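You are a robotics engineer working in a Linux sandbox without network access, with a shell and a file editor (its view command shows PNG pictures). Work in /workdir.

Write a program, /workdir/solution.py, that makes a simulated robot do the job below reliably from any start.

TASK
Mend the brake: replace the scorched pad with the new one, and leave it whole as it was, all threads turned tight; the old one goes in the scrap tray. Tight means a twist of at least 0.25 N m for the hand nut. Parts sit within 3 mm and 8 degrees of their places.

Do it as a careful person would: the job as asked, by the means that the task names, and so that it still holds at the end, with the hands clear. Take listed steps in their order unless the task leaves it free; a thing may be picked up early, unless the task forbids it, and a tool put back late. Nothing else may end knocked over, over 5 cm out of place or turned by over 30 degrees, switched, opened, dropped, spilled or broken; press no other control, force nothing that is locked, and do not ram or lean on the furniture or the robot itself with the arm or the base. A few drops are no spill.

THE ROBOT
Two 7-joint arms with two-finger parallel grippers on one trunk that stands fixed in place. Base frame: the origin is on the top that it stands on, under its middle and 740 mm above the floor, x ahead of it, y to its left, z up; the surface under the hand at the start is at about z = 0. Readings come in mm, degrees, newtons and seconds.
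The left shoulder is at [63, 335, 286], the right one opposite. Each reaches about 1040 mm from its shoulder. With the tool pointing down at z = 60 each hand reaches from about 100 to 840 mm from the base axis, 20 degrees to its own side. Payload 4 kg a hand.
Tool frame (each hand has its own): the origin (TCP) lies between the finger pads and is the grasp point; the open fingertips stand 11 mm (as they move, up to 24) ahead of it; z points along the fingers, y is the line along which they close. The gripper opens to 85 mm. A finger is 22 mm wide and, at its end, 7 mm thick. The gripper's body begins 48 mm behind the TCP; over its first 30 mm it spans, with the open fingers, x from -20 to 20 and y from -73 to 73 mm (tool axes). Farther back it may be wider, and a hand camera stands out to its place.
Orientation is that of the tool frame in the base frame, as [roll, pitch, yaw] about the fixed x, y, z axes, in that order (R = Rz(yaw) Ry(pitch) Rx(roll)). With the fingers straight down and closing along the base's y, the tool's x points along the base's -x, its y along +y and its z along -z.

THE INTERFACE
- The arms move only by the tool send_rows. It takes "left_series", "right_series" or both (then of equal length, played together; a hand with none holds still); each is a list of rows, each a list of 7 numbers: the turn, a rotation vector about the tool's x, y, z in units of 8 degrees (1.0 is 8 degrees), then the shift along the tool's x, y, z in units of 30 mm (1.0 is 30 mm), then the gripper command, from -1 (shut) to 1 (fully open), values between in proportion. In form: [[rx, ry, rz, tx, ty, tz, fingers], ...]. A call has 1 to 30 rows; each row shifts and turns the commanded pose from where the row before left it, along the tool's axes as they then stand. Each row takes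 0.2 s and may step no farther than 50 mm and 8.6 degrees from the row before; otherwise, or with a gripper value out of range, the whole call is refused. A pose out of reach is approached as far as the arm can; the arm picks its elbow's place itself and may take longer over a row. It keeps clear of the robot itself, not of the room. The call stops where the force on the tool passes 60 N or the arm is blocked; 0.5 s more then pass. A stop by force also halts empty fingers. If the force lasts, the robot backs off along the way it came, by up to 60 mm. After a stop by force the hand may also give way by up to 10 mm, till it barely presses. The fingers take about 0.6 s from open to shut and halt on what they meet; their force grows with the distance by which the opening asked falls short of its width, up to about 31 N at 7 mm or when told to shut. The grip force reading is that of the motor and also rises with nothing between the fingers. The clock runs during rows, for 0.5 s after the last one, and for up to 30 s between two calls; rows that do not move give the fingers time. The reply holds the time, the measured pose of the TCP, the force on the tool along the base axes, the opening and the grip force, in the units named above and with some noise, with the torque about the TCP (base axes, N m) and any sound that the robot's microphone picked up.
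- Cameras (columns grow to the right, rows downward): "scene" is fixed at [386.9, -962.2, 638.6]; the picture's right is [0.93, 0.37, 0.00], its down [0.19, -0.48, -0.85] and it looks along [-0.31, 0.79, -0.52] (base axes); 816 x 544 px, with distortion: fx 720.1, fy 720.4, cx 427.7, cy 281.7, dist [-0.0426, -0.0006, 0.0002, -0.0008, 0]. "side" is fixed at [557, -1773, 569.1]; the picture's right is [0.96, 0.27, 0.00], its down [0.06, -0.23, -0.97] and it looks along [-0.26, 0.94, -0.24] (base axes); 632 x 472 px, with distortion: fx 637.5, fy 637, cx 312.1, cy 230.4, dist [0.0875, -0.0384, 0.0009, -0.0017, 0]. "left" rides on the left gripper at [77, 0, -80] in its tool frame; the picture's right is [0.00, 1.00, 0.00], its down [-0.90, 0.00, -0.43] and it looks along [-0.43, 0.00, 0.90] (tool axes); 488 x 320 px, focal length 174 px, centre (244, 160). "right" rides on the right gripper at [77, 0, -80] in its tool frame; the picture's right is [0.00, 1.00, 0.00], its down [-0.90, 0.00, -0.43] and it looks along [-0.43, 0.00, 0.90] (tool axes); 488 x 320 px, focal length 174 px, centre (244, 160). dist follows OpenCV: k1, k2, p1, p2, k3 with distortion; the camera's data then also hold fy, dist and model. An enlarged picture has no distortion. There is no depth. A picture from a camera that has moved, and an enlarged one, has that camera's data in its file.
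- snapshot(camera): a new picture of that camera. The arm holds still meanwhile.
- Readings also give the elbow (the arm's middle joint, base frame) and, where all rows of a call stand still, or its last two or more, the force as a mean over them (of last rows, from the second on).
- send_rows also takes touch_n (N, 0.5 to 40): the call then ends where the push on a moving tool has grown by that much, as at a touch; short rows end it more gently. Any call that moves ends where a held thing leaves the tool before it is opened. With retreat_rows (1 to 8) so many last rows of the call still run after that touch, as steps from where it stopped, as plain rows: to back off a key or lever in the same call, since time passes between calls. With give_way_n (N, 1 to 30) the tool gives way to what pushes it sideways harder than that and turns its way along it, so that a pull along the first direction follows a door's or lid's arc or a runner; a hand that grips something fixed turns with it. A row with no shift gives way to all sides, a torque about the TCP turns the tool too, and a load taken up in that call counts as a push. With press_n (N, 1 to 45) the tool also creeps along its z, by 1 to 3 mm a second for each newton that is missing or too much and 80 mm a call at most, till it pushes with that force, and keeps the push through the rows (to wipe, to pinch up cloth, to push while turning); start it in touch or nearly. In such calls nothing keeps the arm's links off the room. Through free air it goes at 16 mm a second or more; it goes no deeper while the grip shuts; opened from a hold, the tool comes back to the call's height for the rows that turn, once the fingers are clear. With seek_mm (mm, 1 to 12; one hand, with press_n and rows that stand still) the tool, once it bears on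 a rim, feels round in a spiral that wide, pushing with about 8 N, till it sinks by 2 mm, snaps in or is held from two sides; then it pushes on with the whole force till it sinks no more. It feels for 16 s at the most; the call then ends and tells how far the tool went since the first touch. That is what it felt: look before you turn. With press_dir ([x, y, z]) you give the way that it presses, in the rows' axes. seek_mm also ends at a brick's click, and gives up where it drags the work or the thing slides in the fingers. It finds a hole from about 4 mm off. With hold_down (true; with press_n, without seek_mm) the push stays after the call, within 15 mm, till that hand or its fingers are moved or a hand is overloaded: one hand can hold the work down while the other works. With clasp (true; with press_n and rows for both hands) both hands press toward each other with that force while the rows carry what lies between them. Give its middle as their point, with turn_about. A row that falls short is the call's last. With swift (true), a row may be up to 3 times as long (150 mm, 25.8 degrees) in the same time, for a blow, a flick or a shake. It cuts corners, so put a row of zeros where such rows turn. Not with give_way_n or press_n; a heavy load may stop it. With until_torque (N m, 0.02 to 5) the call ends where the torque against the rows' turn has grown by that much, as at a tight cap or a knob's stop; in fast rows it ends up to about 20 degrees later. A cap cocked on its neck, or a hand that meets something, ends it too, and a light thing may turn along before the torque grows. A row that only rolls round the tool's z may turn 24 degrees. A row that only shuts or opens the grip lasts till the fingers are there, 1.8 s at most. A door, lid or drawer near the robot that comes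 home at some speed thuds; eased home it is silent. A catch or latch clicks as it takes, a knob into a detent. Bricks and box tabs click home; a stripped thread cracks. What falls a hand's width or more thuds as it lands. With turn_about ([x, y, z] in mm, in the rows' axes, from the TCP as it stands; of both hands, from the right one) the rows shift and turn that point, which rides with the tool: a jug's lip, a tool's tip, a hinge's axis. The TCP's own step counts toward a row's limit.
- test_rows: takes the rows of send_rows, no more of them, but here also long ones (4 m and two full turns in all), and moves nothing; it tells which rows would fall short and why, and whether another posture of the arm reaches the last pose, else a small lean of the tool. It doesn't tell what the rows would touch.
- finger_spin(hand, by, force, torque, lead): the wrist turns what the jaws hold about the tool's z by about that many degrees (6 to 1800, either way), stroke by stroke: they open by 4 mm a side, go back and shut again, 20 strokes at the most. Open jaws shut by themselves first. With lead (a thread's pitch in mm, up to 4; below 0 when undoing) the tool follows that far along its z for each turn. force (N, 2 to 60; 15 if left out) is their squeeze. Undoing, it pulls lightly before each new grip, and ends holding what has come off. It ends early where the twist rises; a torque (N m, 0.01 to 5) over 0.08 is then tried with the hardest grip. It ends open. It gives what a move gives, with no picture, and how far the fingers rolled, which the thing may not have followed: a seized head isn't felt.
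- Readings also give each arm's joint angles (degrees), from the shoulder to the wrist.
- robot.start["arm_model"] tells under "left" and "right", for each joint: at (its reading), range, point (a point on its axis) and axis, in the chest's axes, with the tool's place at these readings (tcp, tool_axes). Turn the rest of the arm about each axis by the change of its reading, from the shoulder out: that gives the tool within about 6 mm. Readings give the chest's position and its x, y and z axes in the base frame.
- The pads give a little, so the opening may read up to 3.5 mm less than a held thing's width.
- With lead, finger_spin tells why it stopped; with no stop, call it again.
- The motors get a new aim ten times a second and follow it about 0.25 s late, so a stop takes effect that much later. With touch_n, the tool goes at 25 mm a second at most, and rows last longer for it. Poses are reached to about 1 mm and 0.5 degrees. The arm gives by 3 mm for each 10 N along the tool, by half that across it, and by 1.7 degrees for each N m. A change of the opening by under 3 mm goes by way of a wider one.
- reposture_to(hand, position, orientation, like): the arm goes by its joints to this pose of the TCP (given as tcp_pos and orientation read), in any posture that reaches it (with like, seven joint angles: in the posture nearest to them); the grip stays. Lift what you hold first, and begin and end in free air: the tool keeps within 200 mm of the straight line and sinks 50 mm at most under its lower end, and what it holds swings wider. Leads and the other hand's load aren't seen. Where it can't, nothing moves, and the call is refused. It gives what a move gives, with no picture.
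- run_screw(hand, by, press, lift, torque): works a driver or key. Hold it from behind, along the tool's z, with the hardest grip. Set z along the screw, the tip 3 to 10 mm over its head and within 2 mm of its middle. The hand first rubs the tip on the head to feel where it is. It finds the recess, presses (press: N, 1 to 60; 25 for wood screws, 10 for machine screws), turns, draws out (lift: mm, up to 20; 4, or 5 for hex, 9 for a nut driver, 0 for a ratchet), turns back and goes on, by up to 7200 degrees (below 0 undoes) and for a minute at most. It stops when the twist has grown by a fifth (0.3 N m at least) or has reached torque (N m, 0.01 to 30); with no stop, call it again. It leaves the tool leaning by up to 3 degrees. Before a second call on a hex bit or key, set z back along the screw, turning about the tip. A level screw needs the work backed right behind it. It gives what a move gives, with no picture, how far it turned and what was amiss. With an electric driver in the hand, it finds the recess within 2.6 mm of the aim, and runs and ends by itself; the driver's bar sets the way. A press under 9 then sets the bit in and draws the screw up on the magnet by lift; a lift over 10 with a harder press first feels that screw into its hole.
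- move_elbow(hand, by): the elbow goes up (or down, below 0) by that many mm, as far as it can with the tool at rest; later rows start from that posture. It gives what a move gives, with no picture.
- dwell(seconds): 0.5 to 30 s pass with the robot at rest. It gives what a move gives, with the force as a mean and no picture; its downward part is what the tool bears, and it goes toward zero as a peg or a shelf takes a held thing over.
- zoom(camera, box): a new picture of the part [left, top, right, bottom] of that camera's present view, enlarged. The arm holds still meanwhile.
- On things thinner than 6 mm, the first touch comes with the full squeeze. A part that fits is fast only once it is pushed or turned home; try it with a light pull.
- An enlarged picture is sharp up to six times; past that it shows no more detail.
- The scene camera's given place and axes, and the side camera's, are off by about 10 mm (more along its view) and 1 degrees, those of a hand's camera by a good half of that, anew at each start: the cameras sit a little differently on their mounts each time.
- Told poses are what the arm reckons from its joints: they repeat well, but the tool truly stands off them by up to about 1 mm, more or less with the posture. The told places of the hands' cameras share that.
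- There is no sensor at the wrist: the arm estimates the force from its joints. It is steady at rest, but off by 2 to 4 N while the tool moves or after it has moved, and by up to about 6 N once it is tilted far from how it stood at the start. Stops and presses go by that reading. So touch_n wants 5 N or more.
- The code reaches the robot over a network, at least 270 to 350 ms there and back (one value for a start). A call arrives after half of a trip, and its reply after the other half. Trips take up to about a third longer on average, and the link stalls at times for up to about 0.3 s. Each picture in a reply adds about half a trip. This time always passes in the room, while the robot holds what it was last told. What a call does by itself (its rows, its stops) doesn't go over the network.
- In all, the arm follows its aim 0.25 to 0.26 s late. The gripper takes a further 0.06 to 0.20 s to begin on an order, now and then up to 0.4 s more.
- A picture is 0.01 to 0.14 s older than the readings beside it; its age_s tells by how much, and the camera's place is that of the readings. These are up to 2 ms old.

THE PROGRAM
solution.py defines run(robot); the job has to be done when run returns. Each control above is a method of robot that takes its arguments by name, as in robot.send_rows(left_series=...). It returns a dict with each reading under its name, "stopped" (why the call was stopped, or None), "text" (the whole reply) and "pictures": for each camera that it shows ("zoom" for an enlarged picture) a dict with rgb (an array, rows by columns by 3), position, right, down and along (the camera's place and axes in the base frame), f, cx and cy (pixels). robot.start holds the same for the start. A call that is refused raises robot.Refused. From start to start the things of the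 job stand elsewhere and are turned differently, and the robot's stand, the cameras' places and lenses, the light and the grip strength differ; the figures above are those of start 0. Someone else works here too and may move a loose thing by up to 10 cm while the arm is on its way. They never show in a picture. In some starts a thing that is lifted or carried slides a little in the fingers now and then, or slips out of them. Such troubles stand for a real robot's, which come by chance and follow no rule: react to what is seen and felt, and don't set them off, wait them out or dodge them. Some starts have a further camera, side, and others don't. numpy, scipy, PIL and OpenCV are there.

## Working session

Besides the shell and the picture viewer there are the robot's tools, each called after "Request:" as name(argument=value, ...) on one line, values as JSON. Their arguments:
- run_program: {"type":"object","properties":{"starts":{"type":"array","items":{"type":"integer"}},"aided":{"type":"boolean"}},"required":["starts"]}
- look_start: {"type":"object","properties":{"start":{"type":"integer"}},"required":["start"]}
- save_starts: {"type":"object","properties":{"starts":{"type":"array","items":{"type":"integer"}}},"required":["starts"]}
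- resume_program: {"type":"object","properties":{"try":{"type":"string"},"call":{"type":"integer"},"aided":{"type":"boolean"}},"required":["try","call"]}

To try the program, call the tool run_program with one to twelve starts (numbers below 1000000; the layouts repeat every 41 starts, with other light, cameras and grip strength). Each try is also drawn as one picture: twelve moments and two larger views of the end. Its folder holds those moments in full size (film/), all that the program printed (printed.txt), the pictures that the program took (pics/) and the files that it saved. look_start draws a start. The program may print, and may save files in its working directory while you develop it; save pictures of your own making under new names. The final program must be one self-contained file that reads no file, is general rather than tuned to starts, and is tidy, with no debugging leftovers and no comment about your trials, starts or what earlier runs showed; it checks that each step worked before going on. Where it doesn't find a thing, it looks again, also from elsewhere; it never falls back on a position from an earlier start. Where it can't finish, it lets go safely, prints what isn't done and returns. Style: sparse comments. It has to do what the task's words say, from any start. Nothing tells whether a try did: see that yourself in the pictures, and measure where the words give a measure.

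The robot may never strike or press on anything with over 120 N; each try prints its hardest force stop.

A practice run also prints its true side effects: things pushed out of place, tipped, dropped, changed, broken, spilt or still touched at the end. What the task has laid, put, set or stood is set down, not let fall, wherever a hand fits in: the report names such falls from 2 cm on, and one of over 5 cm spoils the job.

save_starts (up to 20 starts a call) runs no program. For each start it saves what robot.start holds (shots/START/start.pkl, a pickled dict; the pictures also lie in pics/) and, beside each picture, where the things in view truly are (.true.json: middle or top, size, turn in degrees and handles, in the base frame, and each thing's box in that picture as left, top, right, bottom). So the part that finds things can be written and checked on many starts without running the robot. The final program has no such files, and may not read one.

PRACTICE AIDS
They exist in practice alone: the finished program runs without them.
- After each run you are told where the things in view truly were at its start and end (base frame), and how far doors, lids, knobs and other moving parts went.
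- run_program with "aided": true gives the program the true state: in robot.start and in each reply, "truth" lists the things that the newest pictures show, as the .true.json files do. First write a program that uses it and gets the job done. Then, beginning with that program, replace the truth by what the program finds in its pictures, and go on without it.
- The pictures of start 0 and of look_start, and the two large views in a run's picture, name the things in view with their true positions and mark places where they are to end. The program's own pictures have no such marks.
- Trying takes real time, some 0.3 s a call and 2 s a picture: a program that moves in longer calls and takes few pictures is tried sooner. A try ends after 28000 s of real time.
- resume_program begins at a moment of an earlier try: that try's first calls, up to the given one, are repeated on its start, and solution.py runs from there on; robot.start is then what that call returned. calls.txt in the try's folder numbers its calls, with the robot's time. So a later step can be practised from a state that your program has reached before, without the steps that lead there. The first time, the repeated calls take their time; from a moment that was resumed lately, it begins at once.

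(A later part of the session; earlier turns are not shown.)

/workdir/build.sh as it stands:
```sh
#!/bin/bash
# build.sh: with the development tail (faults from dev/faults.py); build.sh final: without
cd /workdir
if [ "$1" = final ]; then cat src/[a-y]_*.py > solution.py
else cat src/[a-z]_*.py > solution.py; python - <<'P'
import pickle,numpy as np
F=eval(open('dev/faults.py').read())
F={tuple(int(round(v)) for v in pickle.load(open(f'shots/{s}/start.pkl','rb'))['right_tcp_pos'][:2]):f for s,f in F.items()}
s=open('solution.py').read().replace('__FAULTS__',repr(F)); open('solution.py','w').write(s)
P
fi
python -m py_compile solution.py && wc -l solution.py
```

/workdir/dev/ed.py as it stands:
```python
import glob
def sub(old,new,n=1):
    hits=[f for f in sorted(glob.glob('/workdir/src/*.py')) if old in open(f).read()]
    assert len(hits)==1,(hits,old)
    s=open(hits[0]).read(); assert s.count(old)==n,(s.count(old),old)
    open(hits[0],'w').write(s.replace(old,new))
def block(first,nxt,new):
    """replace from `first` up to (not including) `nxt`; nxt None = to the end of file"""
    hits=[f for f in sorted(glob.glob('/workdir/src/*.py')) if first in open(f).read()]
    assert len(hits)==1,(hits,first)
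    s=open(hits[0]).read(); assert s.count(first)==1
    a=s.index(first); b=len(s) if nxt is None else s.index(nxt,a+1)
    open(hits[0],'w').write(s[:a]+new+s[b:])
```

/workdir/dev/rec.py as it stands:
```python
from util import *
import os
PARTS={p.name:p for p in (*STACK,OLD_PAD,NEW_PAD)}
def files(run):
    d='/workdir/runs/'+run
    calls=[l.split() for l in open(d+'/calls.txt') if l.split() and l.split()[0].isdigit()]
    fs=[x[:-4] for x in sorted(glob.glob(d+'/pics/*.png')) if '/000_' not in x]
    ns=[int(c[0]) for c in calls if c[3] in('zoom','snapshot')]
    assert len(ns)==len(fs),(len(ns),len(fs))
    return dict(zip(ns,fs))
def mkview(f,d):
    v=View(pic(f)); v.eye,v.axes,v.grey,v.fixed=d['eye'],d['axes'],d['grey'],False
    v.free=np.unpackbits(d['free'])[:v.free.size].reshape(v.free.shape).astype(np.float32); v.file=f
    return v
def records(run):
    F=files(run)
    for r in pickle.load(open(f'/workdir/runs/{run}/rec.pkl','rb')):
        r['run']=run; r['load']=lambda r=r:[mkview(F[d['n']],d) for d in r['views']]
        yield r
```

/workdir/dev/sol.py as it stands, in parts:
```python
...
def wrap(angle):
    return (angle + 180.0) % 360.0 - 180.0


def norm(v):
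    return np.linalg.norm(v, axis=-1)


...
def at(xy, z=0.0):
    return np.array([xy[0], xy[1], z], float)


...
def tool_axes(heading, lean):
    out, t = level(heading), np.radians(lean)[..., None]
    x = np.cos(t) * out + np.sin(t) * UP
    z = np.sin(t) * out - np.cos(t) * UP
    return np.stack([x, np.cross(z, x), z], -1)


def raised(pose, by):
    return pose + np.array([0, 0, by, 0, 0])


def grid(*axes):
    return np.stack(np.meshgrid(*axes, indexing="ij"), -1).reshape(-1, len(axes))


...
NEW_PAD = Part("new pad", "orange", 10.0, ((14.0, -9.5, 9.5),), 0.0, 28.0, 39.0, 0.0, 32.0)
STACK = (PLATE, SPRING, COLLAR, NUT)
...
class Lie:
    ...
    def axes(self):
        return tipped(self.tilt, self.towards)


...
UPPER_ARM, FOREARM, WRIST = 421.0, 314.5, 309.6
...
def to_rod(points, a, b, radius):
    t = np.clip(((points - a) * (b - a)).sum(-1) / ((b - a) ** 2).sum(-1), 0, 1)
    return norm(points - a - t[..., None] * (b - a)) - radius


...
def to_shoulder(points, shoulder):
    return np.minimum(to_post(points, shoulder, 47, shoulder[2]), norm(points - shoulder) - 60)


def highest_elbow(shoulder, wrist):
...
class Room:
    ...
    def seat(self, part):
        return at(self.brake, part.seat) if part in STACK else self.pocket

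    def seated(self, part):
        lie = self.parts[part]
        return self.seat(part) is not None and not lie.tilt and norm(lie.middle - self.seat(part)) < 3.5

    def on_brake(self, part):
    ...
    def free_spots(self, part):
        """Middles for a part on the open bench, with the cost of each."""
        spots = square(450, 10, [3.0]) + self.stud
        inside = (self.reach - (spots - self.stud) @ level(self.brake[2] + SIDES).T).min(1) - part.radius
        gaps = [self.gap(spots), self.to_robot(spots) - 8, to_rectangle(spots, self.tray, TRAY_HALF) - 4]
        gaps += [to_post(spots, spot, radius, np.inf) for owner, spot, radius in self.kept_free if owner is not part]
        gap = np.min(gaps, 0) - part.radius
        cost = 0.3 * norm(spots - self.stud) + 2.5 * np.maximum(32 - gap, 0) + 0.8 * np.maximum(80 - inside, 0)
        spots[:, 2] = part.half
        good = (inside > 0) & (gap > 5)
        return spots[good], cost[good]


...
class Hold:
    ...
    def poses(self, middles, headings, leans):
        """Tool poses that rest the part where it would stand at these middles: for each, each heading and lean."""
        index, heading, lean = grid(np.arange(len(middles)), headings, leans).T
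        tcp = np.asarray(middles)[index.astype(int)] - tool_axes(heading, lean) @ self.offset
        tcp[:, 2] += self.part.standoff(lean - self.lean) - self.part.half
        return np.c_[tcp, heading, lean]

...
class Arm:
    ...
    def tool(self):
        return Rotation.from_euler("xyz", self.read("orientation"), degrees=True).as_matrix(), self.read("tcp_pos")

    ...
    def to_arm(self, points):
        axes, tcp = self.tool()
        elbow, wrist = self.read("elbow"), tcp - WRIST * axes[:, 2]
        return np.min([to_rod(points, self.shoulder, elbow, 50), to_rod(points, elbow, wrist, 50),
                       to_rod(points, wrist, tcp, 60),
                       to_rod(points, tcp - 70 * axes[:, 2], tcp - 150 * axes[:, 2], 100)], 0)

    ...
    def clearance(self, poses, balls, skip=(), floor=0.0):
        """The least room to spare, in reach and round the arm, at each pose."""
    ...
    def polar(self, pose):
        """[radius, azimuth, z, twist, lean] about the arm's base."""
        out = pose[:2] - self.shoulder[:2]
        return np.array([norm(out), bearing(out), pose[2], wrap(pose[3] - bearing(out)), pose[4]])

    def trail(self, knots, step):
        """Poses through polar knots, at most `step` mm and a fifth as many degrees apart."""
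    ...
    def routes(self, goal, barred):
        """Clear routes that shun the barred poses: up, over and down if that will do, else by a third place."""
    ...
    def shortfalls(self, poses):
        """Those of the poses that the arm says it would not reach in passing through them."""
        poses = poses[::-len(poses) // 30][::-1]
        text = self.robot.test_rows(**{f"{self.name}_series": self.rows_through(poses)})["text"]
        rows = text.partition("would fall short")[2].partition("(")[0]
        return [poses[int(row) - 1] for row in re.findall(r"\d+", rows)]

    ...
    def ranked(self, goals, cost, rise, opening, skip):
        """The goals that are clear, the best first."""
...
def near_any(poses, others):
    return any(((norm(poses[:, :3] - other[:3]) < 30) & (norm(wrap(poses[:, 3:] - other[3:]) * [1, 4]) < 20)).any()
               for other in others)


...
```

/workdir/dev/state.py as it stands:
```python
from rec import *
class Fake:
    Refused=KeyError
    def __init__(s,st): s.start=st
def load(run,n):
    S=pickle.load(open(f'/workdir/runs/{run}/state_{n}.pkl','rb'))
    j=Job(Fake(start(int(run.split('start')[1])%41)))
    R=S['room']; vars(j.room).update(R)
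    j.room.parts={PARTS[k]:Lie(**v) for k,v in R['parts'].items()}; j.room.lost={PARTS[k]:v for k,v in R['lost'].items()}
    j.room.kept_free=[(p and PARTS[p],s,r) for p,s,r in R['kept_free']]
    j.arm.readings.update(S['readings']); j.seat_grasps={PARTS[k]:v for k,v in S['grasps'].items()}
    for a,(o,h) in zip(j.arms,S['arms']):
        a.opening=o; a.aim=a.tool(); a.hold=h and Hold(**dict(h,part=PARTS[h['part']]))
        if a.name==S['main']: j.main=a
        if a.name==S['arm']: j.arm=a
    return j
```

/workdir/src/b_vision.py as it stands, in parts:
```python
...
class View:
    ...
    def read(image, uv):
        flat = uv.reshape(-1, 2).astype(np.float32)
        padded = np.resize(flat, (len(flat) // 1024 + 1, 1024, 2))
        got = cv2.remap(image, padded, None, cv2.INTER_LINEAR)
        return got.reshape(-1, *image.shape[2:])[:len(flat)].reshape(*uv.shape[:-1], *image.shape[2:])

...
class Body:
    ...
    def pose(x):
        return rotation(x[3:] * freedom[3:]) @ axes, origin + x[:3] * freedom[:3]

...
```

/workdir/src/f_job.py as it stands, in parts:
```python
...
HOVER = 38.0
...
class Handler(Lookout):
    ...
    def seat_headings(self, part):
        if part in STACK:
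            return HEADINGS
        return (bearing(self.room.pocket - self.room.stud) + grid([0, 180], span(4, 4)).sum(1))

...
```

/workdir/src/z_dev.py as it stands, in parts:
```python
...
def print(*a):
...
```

```bash
cd /workdir/dev && ./L 018_start117 108 165 200 | grep -v "touch_n" | cut -c1-200; echo; ./L 018_start119 143 156 200; echo; ./L 018_start119 188 206 200
```

```text
[108 231] test: right hand would fall short: row 4, 5, 6, 7, 8, 9, 10, 11, 12, 13, 14, 15, 16, 17, 18, 19, 20, 21, 22, 23, 24, 25, 26, 27, 28 (row 4: the arm would meet the other arm; sh
[109 231] test: right hand would fall short: row 3, 4, 5, 6, 7, 8, 9, 10, 11, 12, 13, 14, 15, 16, 17, 18, 19, 20, 21, 22, 23, 24, 25 (row 3: the arm would meet the other arm; short by 13
[110 231] test: right hand would fall short: row 3, 4, 5, 6, 7, 8, 9, 10, 11, 12, 13, 14, 15, 16, 17, 18, 19, 20, 21, 22, 23, 24, 25, 26, 27 (row 3: the arm would meet the other arm; sho
[111 231] test: right hand would fall short: row 3, 4, 5, 6, 7, 8, 9, 10, 11, 12, 13, 14, 15, 16, 17, 18, 19, 20, 21, 22, 23, 24, 25, 26, 27, 28, 29, 30 (row 3: the arm would meet the ot
[112 231] test: right hand would fall short: row 2, 3, 4, 5, 6, 7, 8, 9, 10, 11, 12, 13, 14, 15, 16, 17 (row 2: the arm would meet the other arm; short by 51.0 mm and 0.0 degrees; anothe
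[113 231] test: right hand would fall short: row 3, 4, 5, 6, 7, 8, 9, 10, 11, 12, 13, 14, 15, 16, 17, 18, 19 (row 3: the arm would meet the other arm; short by 21.0 mm and 15.0 degrees; 
[114 231] test: right hand would fall short: row 3, 4, 5, 6, 7, 8, 9, 10, 11, 12, 13, 14, 15, 16, 17, 18, 19, 20, 21, 22, 23, 24, 25, 26, 27 (row 3: the arm would meet the other arm; sho
[115 231] test: right hand would fall short: row 3, 4, 5, 6, 7, 8, 9, 10, 11, 12, 13, 14, 15, 16, 17, 18, 19, 20, 21 (row 3: the arm would meet the other arm; short by 13.0 mm and 0.0 de
[116 231] test: right hand would fall short: row 3, 4, 5, 6, 7, 8, 9, 10, 11, 12, 13, 14, 15, 16, 17, 18, 19, 20 (row 3: the arm would meet the other arm; short by 19.0 mm and 16.0 degre
[117 231] test: right hand would fall short: row 4, 5, 6, 7, 8, 9, 10, 11, 12, 13, 14, 15, 16, 17, 18, 19, 20, 21, 22, 23, 24, 25, 26, 27, 28 (row 4: the arm would meet the other arm; sh
[119 244] send l 8 [-356.5, 568.9, 304.3] [-179.6 0. -72.2] F [2.2, -1.3, 0.4] w 85.00 
[120 244] test: right hand would fall short: row 4, 5, 6, 7, 8, 9, 10, 11, 12, 13, 14, 15, 16, 17, 18, 19, 20, 21, 22, 23, 24, 25 (row 4: the arm would meet the other arm; short by 14.0 
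[121 244] test: right hand would fall short: row 4, 5, 6, 7, 8, 9, 10, 11, 12, 13, 14, 15, 16, 17, 18, 19, 20, 21, 22, 23, 24, 25, 26, 27 (row 4: the arm would meet the other arm; short 
[122 244] test: right hand would fall short: row 4, 5, 6, 7, 8, 9, 10, 11, 12, 13, 14, 15, 16, 17, 18, 19, 20, 21, 22, 23, 24, 25, 26, 27, 28, 29 (row 4: the arm would meet the other arm
[123 244] test: right hand would fall short: row 3, 4, 5, 6, 7, 8, 9, 10, 11, 12, 13, 14, 15, 16 (row 3: the arm would meet the other arm; short by 27.0 mm and 5.0 degrees; another postu
[124 244] test: right hand would fall short: row 3, 4, 5, 6, 7, 8, 9, 10, 11, 12, 13, 14, 15, 16, 17 (row 3: the arm would meet the other arm; short by 26.0 mm and 5.0 degrees; another p
[125 244] test: right hand would fall short: row 2, 3, 4, 5, 6, 7, 8, 9, 10, 11, 12, 13, 14, 15, 16, 17, 18 (row 2: the arm would meet the other arm; short by 14.0 mm and 0.0 degrees; an
[126 244] test: right hand would fall short: row 4, 5, 6, 7, 8, 9, 10, 11, 12, 13, 14, 15, 16, 17, 18, 19, 20, 21, 22, 23, 24, 25 (row 4: the arm would meet the other arm; short by 14.0 
[127 244] test: right hand would fall short: row 2, 3, 4, 5, 6, 7, 8, 9, 10, 11, 12, 13, 14, 15, 16, 17, 18, 19, 20 (row 2: the arm would meet the other arm; short by 14.0 mm and 0.0 deg
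[128 244] test: right hand would fall short: row 4, 5, 6, 7, 8, 9, 10, 11, 12, 13, 14, 15, 16, 17, 18, 19, 20, 21, 22, 23, 24, 25 (row 4: the arm would meet the other arm; short by 14.0 
[129 244] test: right hand would fall short: row 4, 5, 6, 7, 8, 9, 10, 11, 12, 13, 14, 15, 16, 17, 18, 19, 20, 21, 22, 23, 24, 25, 26, 27, 28 (row 4: the arm would meet the other arm; sh
[130 244] test: right hand would fall short: row 3, 4, 5, 6, 7, 8, 9, 10, 11, 12, 13, 14, 15, 16, 17, 18, 19, 20, 21, 22, 23, 24, 25 (row 3: the arm would meet the other arm; short by 5.
[131 244] test: right hand would fall short: row 3, 4, 5, 6, 7, 8, 9, 10, 11, 12, 13, 14, 15, 16, 17, 18, 19, 20, 21, 22, 23, 24, 25, 26, 27 (row 3: the arm would meet the other arm; sho
[132 244] test: right hand would fall short: row 3, 4, 5, 6, 7, 8, 9, 10, 11, 12, 13, 14, 15, 16, 17, 18, 19, 20, 21, 22, 23, 24, 25, 26, 27, 28, 29, 30 (row 3: the arm would meet the ot
[133 244] test: right hand would fall short: row 3, 4, 5, 6, 7, 8, 9, 10, 11, 12, 13, 14, 15, 16 (row 3: the arm would meet the other arm; short by 73.0 mm and 0.0 degrees; another postu
[134 244] test: right hand would fall short: row 3, 4, 5, 6, 7, 8, 9, 10, 11, 12, 13, 14, 15, 16, 17, 18, 19 (row 3: the arm would meet the other arm; short by 20.0 mm and 15.0 degrees; 
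[135 244] test: right hand would fall short: row 3, 4, 5, 6, 7, 8, 9, 10, 11, 12, 13, 14, 15, 16, 17, 18, 19, 20, 21, 22, 23, 24, 25, 26, 27 (row 3: the arm would meet the other arm; sho
[136 244] test: right hand would fall short: row 3, 4, 5, 6, 7, 8, 9, 10, 11, 12, 13, 14, 15, 16, 17, 18, 19, 20, 21 (row 3: the arm would meet the other arm; short by 5.0 mm and 0.0 deg
[137 244] test: right hand would fall short: row 3, 4, 5, 6, 7, 8, 9, 10, 11, 12, 13, 14, 15, 16, 17, 18, 19, 20 (row 3: the arm would meet the other arm; short by 18.0 mm and 16.0 degre
[138 244] test: right hand would fall short: row 4, 5, 6, 7, 8, 9, 10, 11, 12, 13, 14, 15, 16, 17, 18, 19, 20, 21, 22, 23, 24, 25, 26, 27, 28 (row 4: the arm would meet the other arm; sh
[139 244] test: right hand would fall short: row 3, 4, 5, 6, 7, 8, 9, 10, 11, 12, 13, 14, 15, 16, 17, 18, 19, 20, 21, 22, 23, 24, 25, 26 (row 3: the arm would meet the other arm; short b
[140 244] test: right hand would fall short: row 4, 5, 6, 7, 8, 9, 10, 11, 12, 13, 14, 15, 16, 17, 18, 19, 20 (row 4: the arm would meet the other arm; short by 37.0 mm and 1.0 degrees; 
[142 262] send r 17 [59.5, -10.4, 305.1] [179.9 0.3 139.3] F [0.5, -0.6, -0.7] w 53.40 
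[142 262] PRINT Setback: the pressure plate is out of reach.
[144 270] send l 30 [243.4, 378.7, 306.1] [-180. 0.2 139.5] F [0.9, 1.4, -0.9] w 85.00 
[145 271] send l 5 [210.3, 321.7, 301.1] [179.9 0. 120. ] F [1.7, -1.1, 1.2] w 85.00 
[146 271] vote 1 [array([ 90., 120.])]
[147 274] move l 0 {'by': 300} [210.5, 322.0, 301.0] [179.9 0. 120.1] F [1.2, -1.1, 1.2] w 85.00 ['left hand out of reach, approached as far as the arm can: row 1']
[149 279] send l 19 [88.8, 159.9, 190.9] [-179.7 0. -0.2] F [-0.3, -1.1, 0.9] w 85.00 
[151 281] move l 0 {'by': 300} [88.9, 159.5, 189.9] [-179.9 -0.1 -0.3] F [1.3, -1.0, 1.2] w 85.00 ['left hand out of reach, approached as far as the arm can: row 1']
[153 287] send l 26 [89.7, 159.5, 189.8] [179.9 -0.1 179.7] F [1.1, -1.0, 2.1] w 85.00 
[154 287] tumbled pressure plate 8414 -> 0 met 0.12 0.13 0.12 0.23 0.16 0.18 0.12 0.26 true ([212.0, 283.0, 53.0], 0, -135.0)
[156 296] send l 13 [251.6, 282.8, 190.3] [-179.9 -0.2 -90.2] F [1.1, -1.2, 0.5] w 85.00 
[159 300] send l 9 [292.9, 402.3, 190.4] [179.9 0.2 -30.1] F [1.2, -2.7, 0.0] w 85.00 
[160 300] tumbled pressure plate 9911 -> 9 [211. 283. 54.8] tilt 0/0 [211. 283. 54.8] tilt 0/0 met 0.65 0.97 0.65 0.97 0.66 0.97 0.67 0.99 true ([212.0, 283.0, 53.0], 0, -135.0)
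[162 313] send l 30 [-271.6, 644.4, 303.9] [179.5 0.1 89.1] F [2.7, -1.5, 0.7] w 85.00 
[163 315] send l 3 [-354.9, 572.0, 303.8] [179.7 0.1 102.1] F [3.0, -1.3, 0.7] w 85.00 
[164 317] move l 0 {'by': 300} [-354.7, 571.5, 304.3] [179.9 0.1 102.6] F [1.2, -1.0, -0.2] w 85.00 ['left hand out of reach, approached as far as the arm can: row 1']

[143 308] send l 11 [-19.3, -232.8, 72.4] [ 179.9 0.1 -179.8] F [-0.6, 0.1, 0.0] w 39.60 
[144 308] shifted new pad [ -19. -232.6 10. ] 12.00 -> [ -18.9 -232.7 10. ] tilt 0/0 met 0.61 0.99 true ([-19.0, -233.0, 10.0], 0, -108.0)
[145 310] send l 1 [-19.3, -232.8, 72.4] [ 179.9 0.1 -179.8] F [-0.8, -0.1, 0.1] w 39.60 
[146 312] send l 10 {'touch_n': 8.0} [-19.0, -233.0, 34.1] [ 179.8 0.1 -179.8] F [-1.8, 1.1, 0.3] w 39.60 
[146 312] felt 34.13 -0.03 None None
[147 314] send l 1 [-19.0, -233.2, 34.5] [ 179.9 0. -179.8] F [-1.8, 1.1, 0.6] w 28.00 
[147 314] HOLD left new pad [-0.1 0. 24.5] 0.00 28.00
[148 316] send l 8 {'touch_n': 22} [-18.8, -233.3, 72.1] [ 179.9 0. -179.8] F [-0.9, 0.5, -0.4] w 28.00 
[149 318] move l 0 {'by': 300} [-19.0, -233.2, 72.1] [ 179.9 0. -179.8] F [-0.4, 0.5, 0.7] w 28.00 ['left hand out of reach, approached as far as the arm can: row 1']
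[150 318] test: left hand would fall short: row 3, 4, 5, 6, 7, 8, 9, 10, 11, 12, 13, 14, 15, 16, 17, 18, 19, 20, 21, 22, 23, 24 (row 3: the arm would meet the other arm; short by 6.0 mm 
[151 318] test: left hand would fall short: row 2, 3, 4, 5, 6, 7, 8, 9, 10, 11, 12, 13, 14, 15, 16, 17, 18, 19, 20 (row 2: the arm would meet the other arm; short by 44.0 mm and 0.0 degr
[151 318] PRINT Setback: the left arm finds no way there.
[152 318] test: left hand would fall short: row 3, 4, 5, 6, 7, 8, 9, 10, 11, 12 (row 3: the arm would meet the other arm; short by 5.0 mm and 0.0 degrees; another posture of the arm reac
[154 325] send l 15 [171.4, -141.9, 72.5] [-179.9 0. -149.9] F [-1.2, 0.9, 0.4] w 28.00 
[155 328] send l 12 {'touch_n': 7} [171.0, -142.1, 34.5] [-179.9 0. -149.9] F [-1.2, 0.0, 1.5] w 28.00 ["stopped in row 12 (left hand): touch
[155 328] felt 24.50 10.00 new pad [ 171.1 -142.1 10. ]
[156 329] send l 1 [171.1, -142.2, 34.4] [-179.9 0. -149.9] F [-1.0, -0.3, 1.0] w 39.20 

[188 381] send l 7 [302.4, -191.0, 64.9] [-179.8 0.2 -119.9] F [-0.4, -0.5, 0.3] w 50.00 
[189 381] shifted brake spring [ 302. -191.3 10. ] 12.00 -> [ 301.6 -191.2 10. ] tilt 0/0 met 0.63 1.00 true ([302.0, -192.0, 10.0], 0, 180.0)
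[190 383] send l 1 [300.9, -190.6, 65.1] [-179.8 0.2 -119.9] F [-0.2, -0.5, 0.3] w 50.00 
[191 386] send l 10 {'touch_n': 8.0} [300.9, -190.8, 26.2] [-179.8 0.2 -119.9] F [-0.1, -0.5, 0.8] w 50.00 
[191 386] felt 26.64 -0.44 None None
[192 387] send l 1 [301.0, -190.9, 26.6] [-179.8 0.2 -119.9] F [-0.1, -0.4, 1.1] w 34.90 
[192 387] HOLD left brake spring [ 0.1 -0. 16.6] 0.00 34.90
[193 390] send l 8 {'touch_n': 22} [301.8, -190.6, 64.2] [-179.8 0.2 -119.9] F [-0.5, 0.0, -0.2] w 34.90 
[195 395] send l 21 [211.4, -282.1, 144.4] [-180. 0. 15.] F [-0.8, -0.4, -1.2] w 34.90 
[196 399] send l 16 {'touch_n': 9} [211.9, -282.4, 89.6] [179.9 0. 14.9] F [-0.7, 0.1, 1.2] w 34.90 ["stopped in row 16 (left hand): touch
[196 399] felt 83.60 6.00 brake spring [ 212. -282.4 73. ]
[197 401] send l 1 [211.9, -282.4, 89.5] [179.9 0. 14.9] F [-0.4, -0.2, 0.8] w 49.60 
[198 402] send l 4 [211.0, -282.2, 146.1] [179.9 -0.1 14.9] F [-0.2, -0.9, 0.8] w 49.60 
[199 402] shifted brake spring [ 211.7 -282.4 73. ] 12.00 -> [ 208.4 -284.2 73. ] tilt 0/0 met 0.50 0.93 true ([213.0, -283.0, 73.0], 0, -46.0)
[199 402] PRINT Setback: the brake spring does not sit in its place.
[201 404] send l 2 [208.4, -283.9, 145.6] [179.9 0. 14.9] F [-0.3, 0.2, 1.3] w 49.60 
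[202 404] shifted brake spring [ 208.4 -284.2 73. ] 12.00 -> [ 210. -283.5 73. ] tilt 0/0 met 0.51 0.93 true ([213.0, -283.0, 73.0], 0, -46.0)
[203 406] send l 1 [210.9, -282.0, 145.3] [179.9 0. 14.9] F [-0.6, 0.1, 1.3] w 49.60 
[204 410] send l 15 {'touch_n': 8.0} [210.9, -282.5, 89.8] [-180. 0. 14.9] F [-0.4, -0.2, 0.4] w 49.60 
[204 410] felt 89.64 0.16 None None
[205 412] send l 1 [211.0, -282.6, 90.2] [179.9 0. 14.9] F [-0.6, 0.2, 0.5] w 34.90 
[205 412] HOLD left brake spring [ 0.7 -0. 17.2] -0.00 34.90
[206 415] send l 12 {'touch_n': 22} [211.9, -282.3, 146.5] [179.9 0. 15. ] F [-0.5, -0.9, -0.1] w 34.90 
```

```bash
cd /workdir/dev && cat > t_s.py <<'P'
from state import *
j=load('018_start119',151); a=j.arm; room=j.room
print(a.pose(),a.read('elbow'),a.read('joint angles'),'other',a.other.pose(),a.other.read('elbow'))
ax,t=a.tool(); print('ideal',highest_elbow(a.shoulder,t-WRIST*ax[:,2]))
hd=j.seat_headings(NEW_PAD); goals=a.ranked(a.hold.poses([room.pocket],hd,[0.]),0.,HOVER,39.,[NEW_PAD,'pads'])
print(goals)
def parts(poses):
    balls=a.balls(28.); axes,tcp=tool_axes(poses[:,3],poses[:,4]),poses[:,:3]
    hand,radii=tcp[:,None]+balls[:,:3]@axes.transpose(0,2,1),balls[:,3]; wrist=tcp-WRIST*axes[...,2]; e=highest_elbow(a.shoulder,wrist)
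    fore=np.stack([e+t*(wrist-e) for t in np.linspace(0,1,9)],1)
    g=a.other.to_arm(hand)-radii; s=to_shoulder(hand,a.other.shoulder)-radii
    for i,p in enumerate(poses): print(i+1,p,'arm %.0f'%g[i].min(),balls[g[i].argmin()],'sh %.0f'%s[i].min(),balls[s[i].argmin()],'fore %.0f'%(a.other.to_arm(fore[i]).min()-50),'all %.0f'%a.clearance(p[None],balls)[0])
r=next(a.routes(raised(goals[0],HOVER),[])); parts(r[:9])
P
python t_s.py; grep -n "^\[15[012] .*test" ../runs/018_start119/log.txt | cut -c1-330
```

```text
[ -19.  -233.2   72.1  180.2    0. ] [ 69.   10.1 558.9] [ 89.4  49.7 -15.9  77.1  14.7  55.3  71.4] other [-180.2 -745.5  304.9  100.1    0.2] [  20.9 -509.   664.9]
ideal [ 16.4  18.7 565.9]
[[ 200.2 -324.9   56.5 -109.1    0. ]
 [ 200.2 -324.9   56.5 -105.1    0. ]
 [ 200.2 -324.9   56.5 -101.1    0. ]
 [ 200.3 -324.8   56.5   70.9    0. ]
 [ 200.3 -324.8   56.5   74.9    0. ]
 [ 200.3 -324.8   56.5   78.9    0. ]]
164:[150 318]    test: left hand would fall short: row 3, 4, 5, 6, 7, 8, 9, 10, 11, 12, 13, 14, 15, 16, 17, 18, 19, 20, 21, 22, 23, 24 (row 3: the arm would meet the other arm; short by 6.0 mm 
165:[151 318]    test: left hand would fall short: row 2, 3, 4, 5, 6, 7, 8, 9, 10, 11, 12, 13, 14, 15, 16, 17, 18, 19, 20 (row 2: the arm would meet the other arm; short by 44.0 mm and 0.0 degr
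167:[152 318]    test: left hand would fall short: row 3, 4, 5, 6, 7, 8, 9, 10, 11, 12 (row 3: the arm would meet the other arm; short by 5.0 mm and 0.0 degrees; another posture of the arm reacTraceback (most recent call last):
  File "/workdir/dev/t_s.py", line 13, in <module>
    r=next(a.routes(raised(goals[0],HOVER),[])); parts(r[:9])
StopIteration
```

```bash
cd /workdir/dev && sed -i '$d' t_s.py && cat >> t_s.py <<'P'
parts(a.pose()[None])
for g in goals:
    rs=list(islice(a.routes(raised(g,HOVER),[]),7)); print(g,len(rs))
    if rs: parts(rs[0][:8])
P
python t_s.py | tail -n +9; ./L 018_start119 132 143 | grep -v touch_n
```

```text
1 [ -19.  -233.2   72.1  180.2    0. ] arm 37 [   0.    0. -201.   39.] sh 27 [   0.    0. -201.   39.] fore 49 all 25
[ 200.2 -324.9   56.5 -109.1    0. ] 0
[ 200.2 -324.9   56.5 -105.1    0. ] 0
[ 200.2 -324.9   56.5 -101.1    0. ] 0
[ 200.3 -324.8   56.5   70.9    0. ] 1
1 [ -19.  -233.2   72.7 -179.8    0. ] arm 37 [   0.    0. -201.   39.] sh 27 [   0.    0. -201.   39.] fore 49 all 25
2 [   0.9 -222.1   97.9 -172.2    1. ] arm 34 [   0.    0. -201.   39.] sh 15 [  0.  -43.9 -62.   21. ] fore 58 all 13
3 [  19.9 -210.3  123.1 -164.6    2. ] arm 37 [   0.    0. -169.   39.] sh 14 [  0.  -43.9 -62.   21. ] fore 75 all 12
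4 [  38.1 -197.9  148.3 -157.     3. ] arm 33 [  58.  -28. -152.   22.] sh 23 [  58.  -28. -152.   22.] fore 98 all 21
5 [  55.5 -184.9  173.5 -149.3    3.9] arm 39 [  58.  -28. -152.   22.] sh 29 [  58.  -28. -152.   22.] fore 126 all 27
6 [  72.  -171.3  198.7 -141.7    4.9] arm 54 [ 82.   0. -92.  19.] sh 44 [ 82.   0. -92.  19.] fore 157 all 42
7 [  87.6 -157.3  223.9 -134.1    5.9] arm 60 [ 82.   0. -92.  19.] sh 50 [ 82.   0. -92.  19.] fore 189 all 48
8 [ 102.3 -142.7  249.1 -126.5    6.9] arm 77 [ 82.   0. -92.  19.] sh 67 [ 82.   0. -92.  19.] fore 222 all 65
[ 200.3 -324.8   56.5   74.9    0. ] 1
1 [ -19.  -233.2   72.7 -179.8    0. ] arm 37 [   0.    0. -201.   39.] sh 27 [   0.    0. -201.   39.] fore 49 all 25
2 [  -1.6 -223.5   94.8 -172.9    0.9] arm 33 [   0.    0. -201.   39.] sh 16 [  0.  -43.9 -62.   21. ] fore 56 all 14
3 [  15.2 -213.3  116.8 -166.     1.7] arm 36 [   0.    0. -169.   39.] sh 13 [  0.  -43.9 -62.   21. ] fore 70 all 11
4 [  31.4 -202.6  138.9 -159.1    2.6] arm 35 [  58.  -28. -152.   22.] sh 20 [  0.  -43.9 -62.   21. ] fore 89 all 18
5 [  46.9 -191.5  160.9 -152.1    3.4] arm 33 [  58.  -28. -152.   22.] sh 23 [  58.  -28. -152.   22.] fore 112 all 21
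6 [  61.8 -179.9  183.  -145.2    4.3] arm 44 [  58.  -28. -152.   22.] sh 34 [  58.  -28. -152.   22.] fore 138 all 32
7 [  75.9 -167.9  205.  -138.3    5.2] arm 52 [ 82.   0. -92.  19.] sh 42 [ 82.   0. -92.  19.] fore 165 all 40
8 [  89.4 -155.5  227.1 -131.4    6. ] arm 60 [ 82.   0. -92.  19.] sh 50 [ 82.   0. -92.  19.] fore 193 all 48
[ 200.3 -324.8   56.5   78.9    0. ] 1
1 [ -19.  -233.2   72.7 -179.8    0. ] arm 37 [   0.    0. -201.   39.] sh 27 [   0.    0. -201.   39.] fore 49 all 25
2 [  -1.6 -223.5   94.8 -172.6    0.9] arm 33 [   0.    0. -201.   39.] sh 16 [  0.  -43.9 -62.   21. ] fore 56 all 14
3 [  15.2 -213.3  116.8 -165.5    1.7] arm 36 [   0.    0. -169.   39.] sh 13 [  0.  -43.9 -62.   21. ] fore 70 all 11
4 [  31.4 -202.6  138.9 -158.3    2.6] arm 34 [  58.  -28. -152.   22.] sh 20 [  0.  -43.9 -62.   21. ] fore 89 all 18
5 [  46.9 -191.5  160.9 -151.1    3.4] arm 32 [  58.  -28. -152.   22.] sh 22 [  58.  -28. -152.   22.] fore 112 all 20
6 [  61.8 -179.9  183.  -144.     4.3] arm 43 [  58.  -28. -152.   22.] sh 33 [  58.  -28. -152.   22.] fore 138 all 31
7 [  75.9 -167.9  205.  -136.8    5.2] arm 51 [ 82.   0. -92.  19.] sh 41 [ 82.   0. -92.  19.] fore 165 all 39
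8 [  89.4 -155.5  227.1 -129.6    6. ] arm 58 [ 82.   0. -92.  19.] sh 48 [ 82.   0. -92.  19.] fore 194 all 46
[132 285] send l 1 [196.5, -443.3, 70.1] [-179.7 -18. -89.8] F [-0.5, -0.1, 0.2] w 39.60 
[133 288] felt 32.95 -1.25 None None
[134 289] send l 1 [196.3, -442.7, 32.0] [-179.7 -18. -89.8] F [-0.6, -0.1, 1.7] w 28.00 
[134 289] HOLD left new pad [ 1.4 0. 23.6] 18.00 28.00
[137 298] send l 22 [-16.6, -223.7, 68.7] [-179.8 -18.2 -105. ] F [-2.5, 0.1, 0.9] w 28.00 
[138 302] felt 22.00 9.50 new pad [ -18.9 -232.7 9.5]
[139 303] send l 1 [-16.6, -224.2, 31.4] [-179.8 -18.2 -105. ] F [-1.2, 0.0, 0.3] w 39.60 
[140 304] send l 3 [-16.4, -224.2, 70.6] [-179.8 -18.2 -105. ] F [-2.0, 0.5, 0.2] w 39.60 
[141 304] shifted new pad [ -18.9 -232.7 10. ] 20 -> [ -19. -232.6 10. ] tilt 0/0 met 0.65 1.00 true ([-19.0, -233.0, 10.0], 0, -108.0)
[143 308] send l 11 [-19.3, -232.8, 72.4] [ 179.9 0.1 -179.8] F [-0.6, 0.1, 0.0] w 39.60 
```

```bash
cd /workdir/dev && python - <<'P'
from ed import *
block("    def routes(self, goal, barred):","    def shortfalls(",'''    def routes(self, goal, barred):
        """Clear routes that shun the barred poses: up, round and down, drawn in if need be, or by a third place."""
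        a, b = self.polar(self.pose(self.aim)), self.polar(goal)
        roll = self.roll_sense * self.read("joint angles")[6]
        a[3] = roll + wrap(a[3] - roll)
        lowest = max(a[2], b[2])

        def mixed(place, z, turn):
            return np.r_[place[:2], z, turn[3:]]

        def plain_shapes():
            heights = [lowest] + [z for z in (80, 110, 150, 190, 240, 300, 370) if z > lowest + 10]
            for z, inward in sorted(grid(heights, [0, 50, 110, 190]), key=sum):
                up, over = mixed(a, z, a), mixed(b, z, b)
                start, end = (np.r_[min(a[0], b[0]) - inward if inward else p[0], p[1:]] for p in (up, over))
                for between in ([], [mixed(start, z, b)], [mixed(end, z, a)]):
                    yield [up, start, *between, end, over]

        def odd_shapes():
            chance = np.random.default_rng(0)
            for spread in np.linspace(0.3, 1.3, 150):
                via = (a + b) / 2 + spread * chance.normal(size=5) * [90, 12, 0, 60, 5]
                za, via[2], zb = chance.uniform([a[2], lowest, b[2]], lowest + 160 * spread)
                yield [mixed(a, za, a), mixed(via, via[2], a if chance.random() < 0.5 else via), via, mixed(b, zb, b)]

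        def clear(knots, least):
            return all(self.clearance(self.trail(knots, step), balls).min() > least - 2 for step in (60, 14))

        balls = self.balls(max(self.width, self.opening))
        ends = self.clearance(np.array([self.pose(self.aim), goal]), balls)
        for shapes, wanted in ((plain_shapes, 18.0), (plain_shapes, 6.0), (odd_shapes, 6.0)):
            least = np.clip(ends.min(), 1.0, wanted)
            for shape in shapes():
                route = self.trail([a, *shape, b], 39)
                if not near_any(route[1:-1], barred) and clear([*shape, b], least) and clear([a, shape[0]], min(ends[0], least)):
                    yield route

''')
P
cat > t_s.py <<'P'
from state import *
def show(a,goals,rise):
    for g in goals[:4]:
        t=time.time(); rs=list(islice(a.routes(raised(g,rise),[]),3)); print(g,len(rs),'%.1fs'%(time.time()-t))
        for r in rs: print('   ',len(r),'zmax %.0f'%r[:,2].max(),'clear %.0f'%a.clearance(r,a.balls(a.width)).min())
j=load('018_start119',151); a=j.arm; room=j.room
hd=j.seat_headings(NEW_PAD); show(a,a.ranked(a.hold.poses([room.pocket],hd,[0.]),0.,HOVER,39.,[NEW_PAD,'pads']),HOVER)
P
python t_s.py; ./L 018_start117 84 107 | grep -v touch_n | cut -c1-150 | grep -v test: 
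```

```text
[ 200.2 -324.9   56.5 -109.1    0. ] 3 0.3s
    25 zmax 190 clear 16
    25 zmax 240 clear 8
    27 zmax 240 clear 8
[ 200.2 -324.9   56.5 -105.1    0. ] 3 0.1s
    26 zmax 190 clear 18
    26 zmax 190 clear 18
    29 zmax 190 clear 18
[ 200.2 -324.9   56.5 -101.1    0. ] 3 0.1s
    26 zmax 190 clear 17
    27 zmax 190 clear 17
    29 zmax 190 clear 17
[ 200.3 -324.8   56.5   70.9    0. ] 3 0.2s
    48 zmax 190 clear 16
    49 zmax 190 clear 16
    51 zmax 190 clear 16
[84 202] felt 16.30 10.00 thrust collar [202.2 113.1 5. ]
[85 203] send r 1 [202.0, 113.0, 26.3] [-179.9 0.2 30. ] F [-1.4, -0.2, 1.7] w 54.20 
[86 205] send r 3 [202.4, 113.8, 65.4] [-179.9 0.1 30. ] F [-0.5, -0.3, -0.6] w 54.20 
[87 205] shifted thrust collar [202.2 113.1 5. ] 20 -> [201.2 113.2 5. ] tilt 0/0 met 0.74 1.00 true ([202.0, 113.0, 5.0], 0, 146.0)
[87 205] STEP take_off brake spring
[89 208] send r 8 [212.4, 283.1, 145.2] [-179.9 0. 44.7] F [0.1, -0.5, 0.7] w 50.30 
[90 212] felt 89.64 -0.24 None None
[91 214] send r 1 [212.9, 283.2, 89.8] [-179.9 -0.1 44.6] F [-0.1, 0.2, -0.4] w 33.10 
[91 214] HOLD right brake spring [-0.6 -0. 16.8] -0.00 33.10
[94 224] send r 23 [-47.6, 254.6, 65.5] [-179.9 0. 149.8] F [0.4, -0.5, -1.5] w 33.10 
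[95 228] felt 16.80 10.00 brake spring [-47.6 254.1 10. ]
[96 229] send r 1 [-48.1, 254.4, 26.8] [-179.9 0. 149.9] F [0.4, -0.8, -0.5] w 50.30 
[97 231] send r 3 [-47.9, 254.0, 65.2] [-179.9 0. 149.8] F [-0.5, -0.5, 0.6] w 50.30 
[98 231] shifted brake spring [-47.6 254.1 10. ] 20 -> [-47. 254.2 10. ] tilt 0/0 met 0.64 1.00 true ([-47.0, 254.0, 10.0], 0, -30.0)
[98 231] STEP take_off pressure plate
```

```bash
cd /workdir/dev && python - <<'P'
from ed import *
sub('''        cost = 0.3 * norm(spots - self.stud) + 2.5 * np.maximum(32 - gap, 0) + 0.8 * np.maximum(80 - inside, 0)
''','''        cost = 0.3 * norm(spots - self.stud) + 2.5 * np.maximum(32 - gap, 0) + 0.8 * np.maximum(80 - inside, 0)
        cost += sum(50 * (to_rod(at(shoulder), self.stud, spots, 110) < 0) for shoulder in self.shoulders)
''')
sub('''        lie = self.parts[part]
        return self.seat(part) is not None and not lie.tilt and norm(lie.middle - self.seat(part)) < 3.5
''','''        lie, seat = self.parts[part], self.seat(part)
        slack = [7, 7, 3.5] if part in STACK else 3.5
        return seat is not None and not lie.tilt and norm((lie.middle - seat) / slack) < 1
''')
P
cat > faults.py <<'P'
{39: [("brake spring", 1, 2, 0), ("new pad", 1, 5, 24)],
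 40: [("hand nut", 1, 1, 0), ("thrust collar", 2, 7, 0)],
 35: [("pressure plate", 1, 0, 0), ("hand nut", 2, 5, 0)],
 26: [("scorched pad", 1, 3, 0), ("pressure plate", 2, 3, 0)],
 20: [("brake spring", 2, 4, 16), ("new pad", 1, 1, 0)],
 27: [("pressure plate", 1, 6, 0), ("new pad", 1, 4, 0)],
 21: [("thrust collar", 1, 1, 16), ("scorched pad", 1, 2, 24)],
 4: [("hand nut", 1, 3, 0), ("brake spring", 1, 1, 16)],
 2: [("scorched pad", 1, 5, 8), ("hand nut", 2, 9, 8)],
 7: [("new pad", 1, 8, 0), ("brake spring", 2, 10, 0), ("thrust collar", 2, 9, 0)],
 37: [("scorched pad", 1, 1, 0), ("hand nut", 1, 5, 0)],
 12: [("brake spring", 1, 4, 8), ("pressure plate", 2, 9, 0), ("hand nut", 2, 3, 0)]}
P
cd .. && ./build.sh
```

```text
2028 solution.py
```

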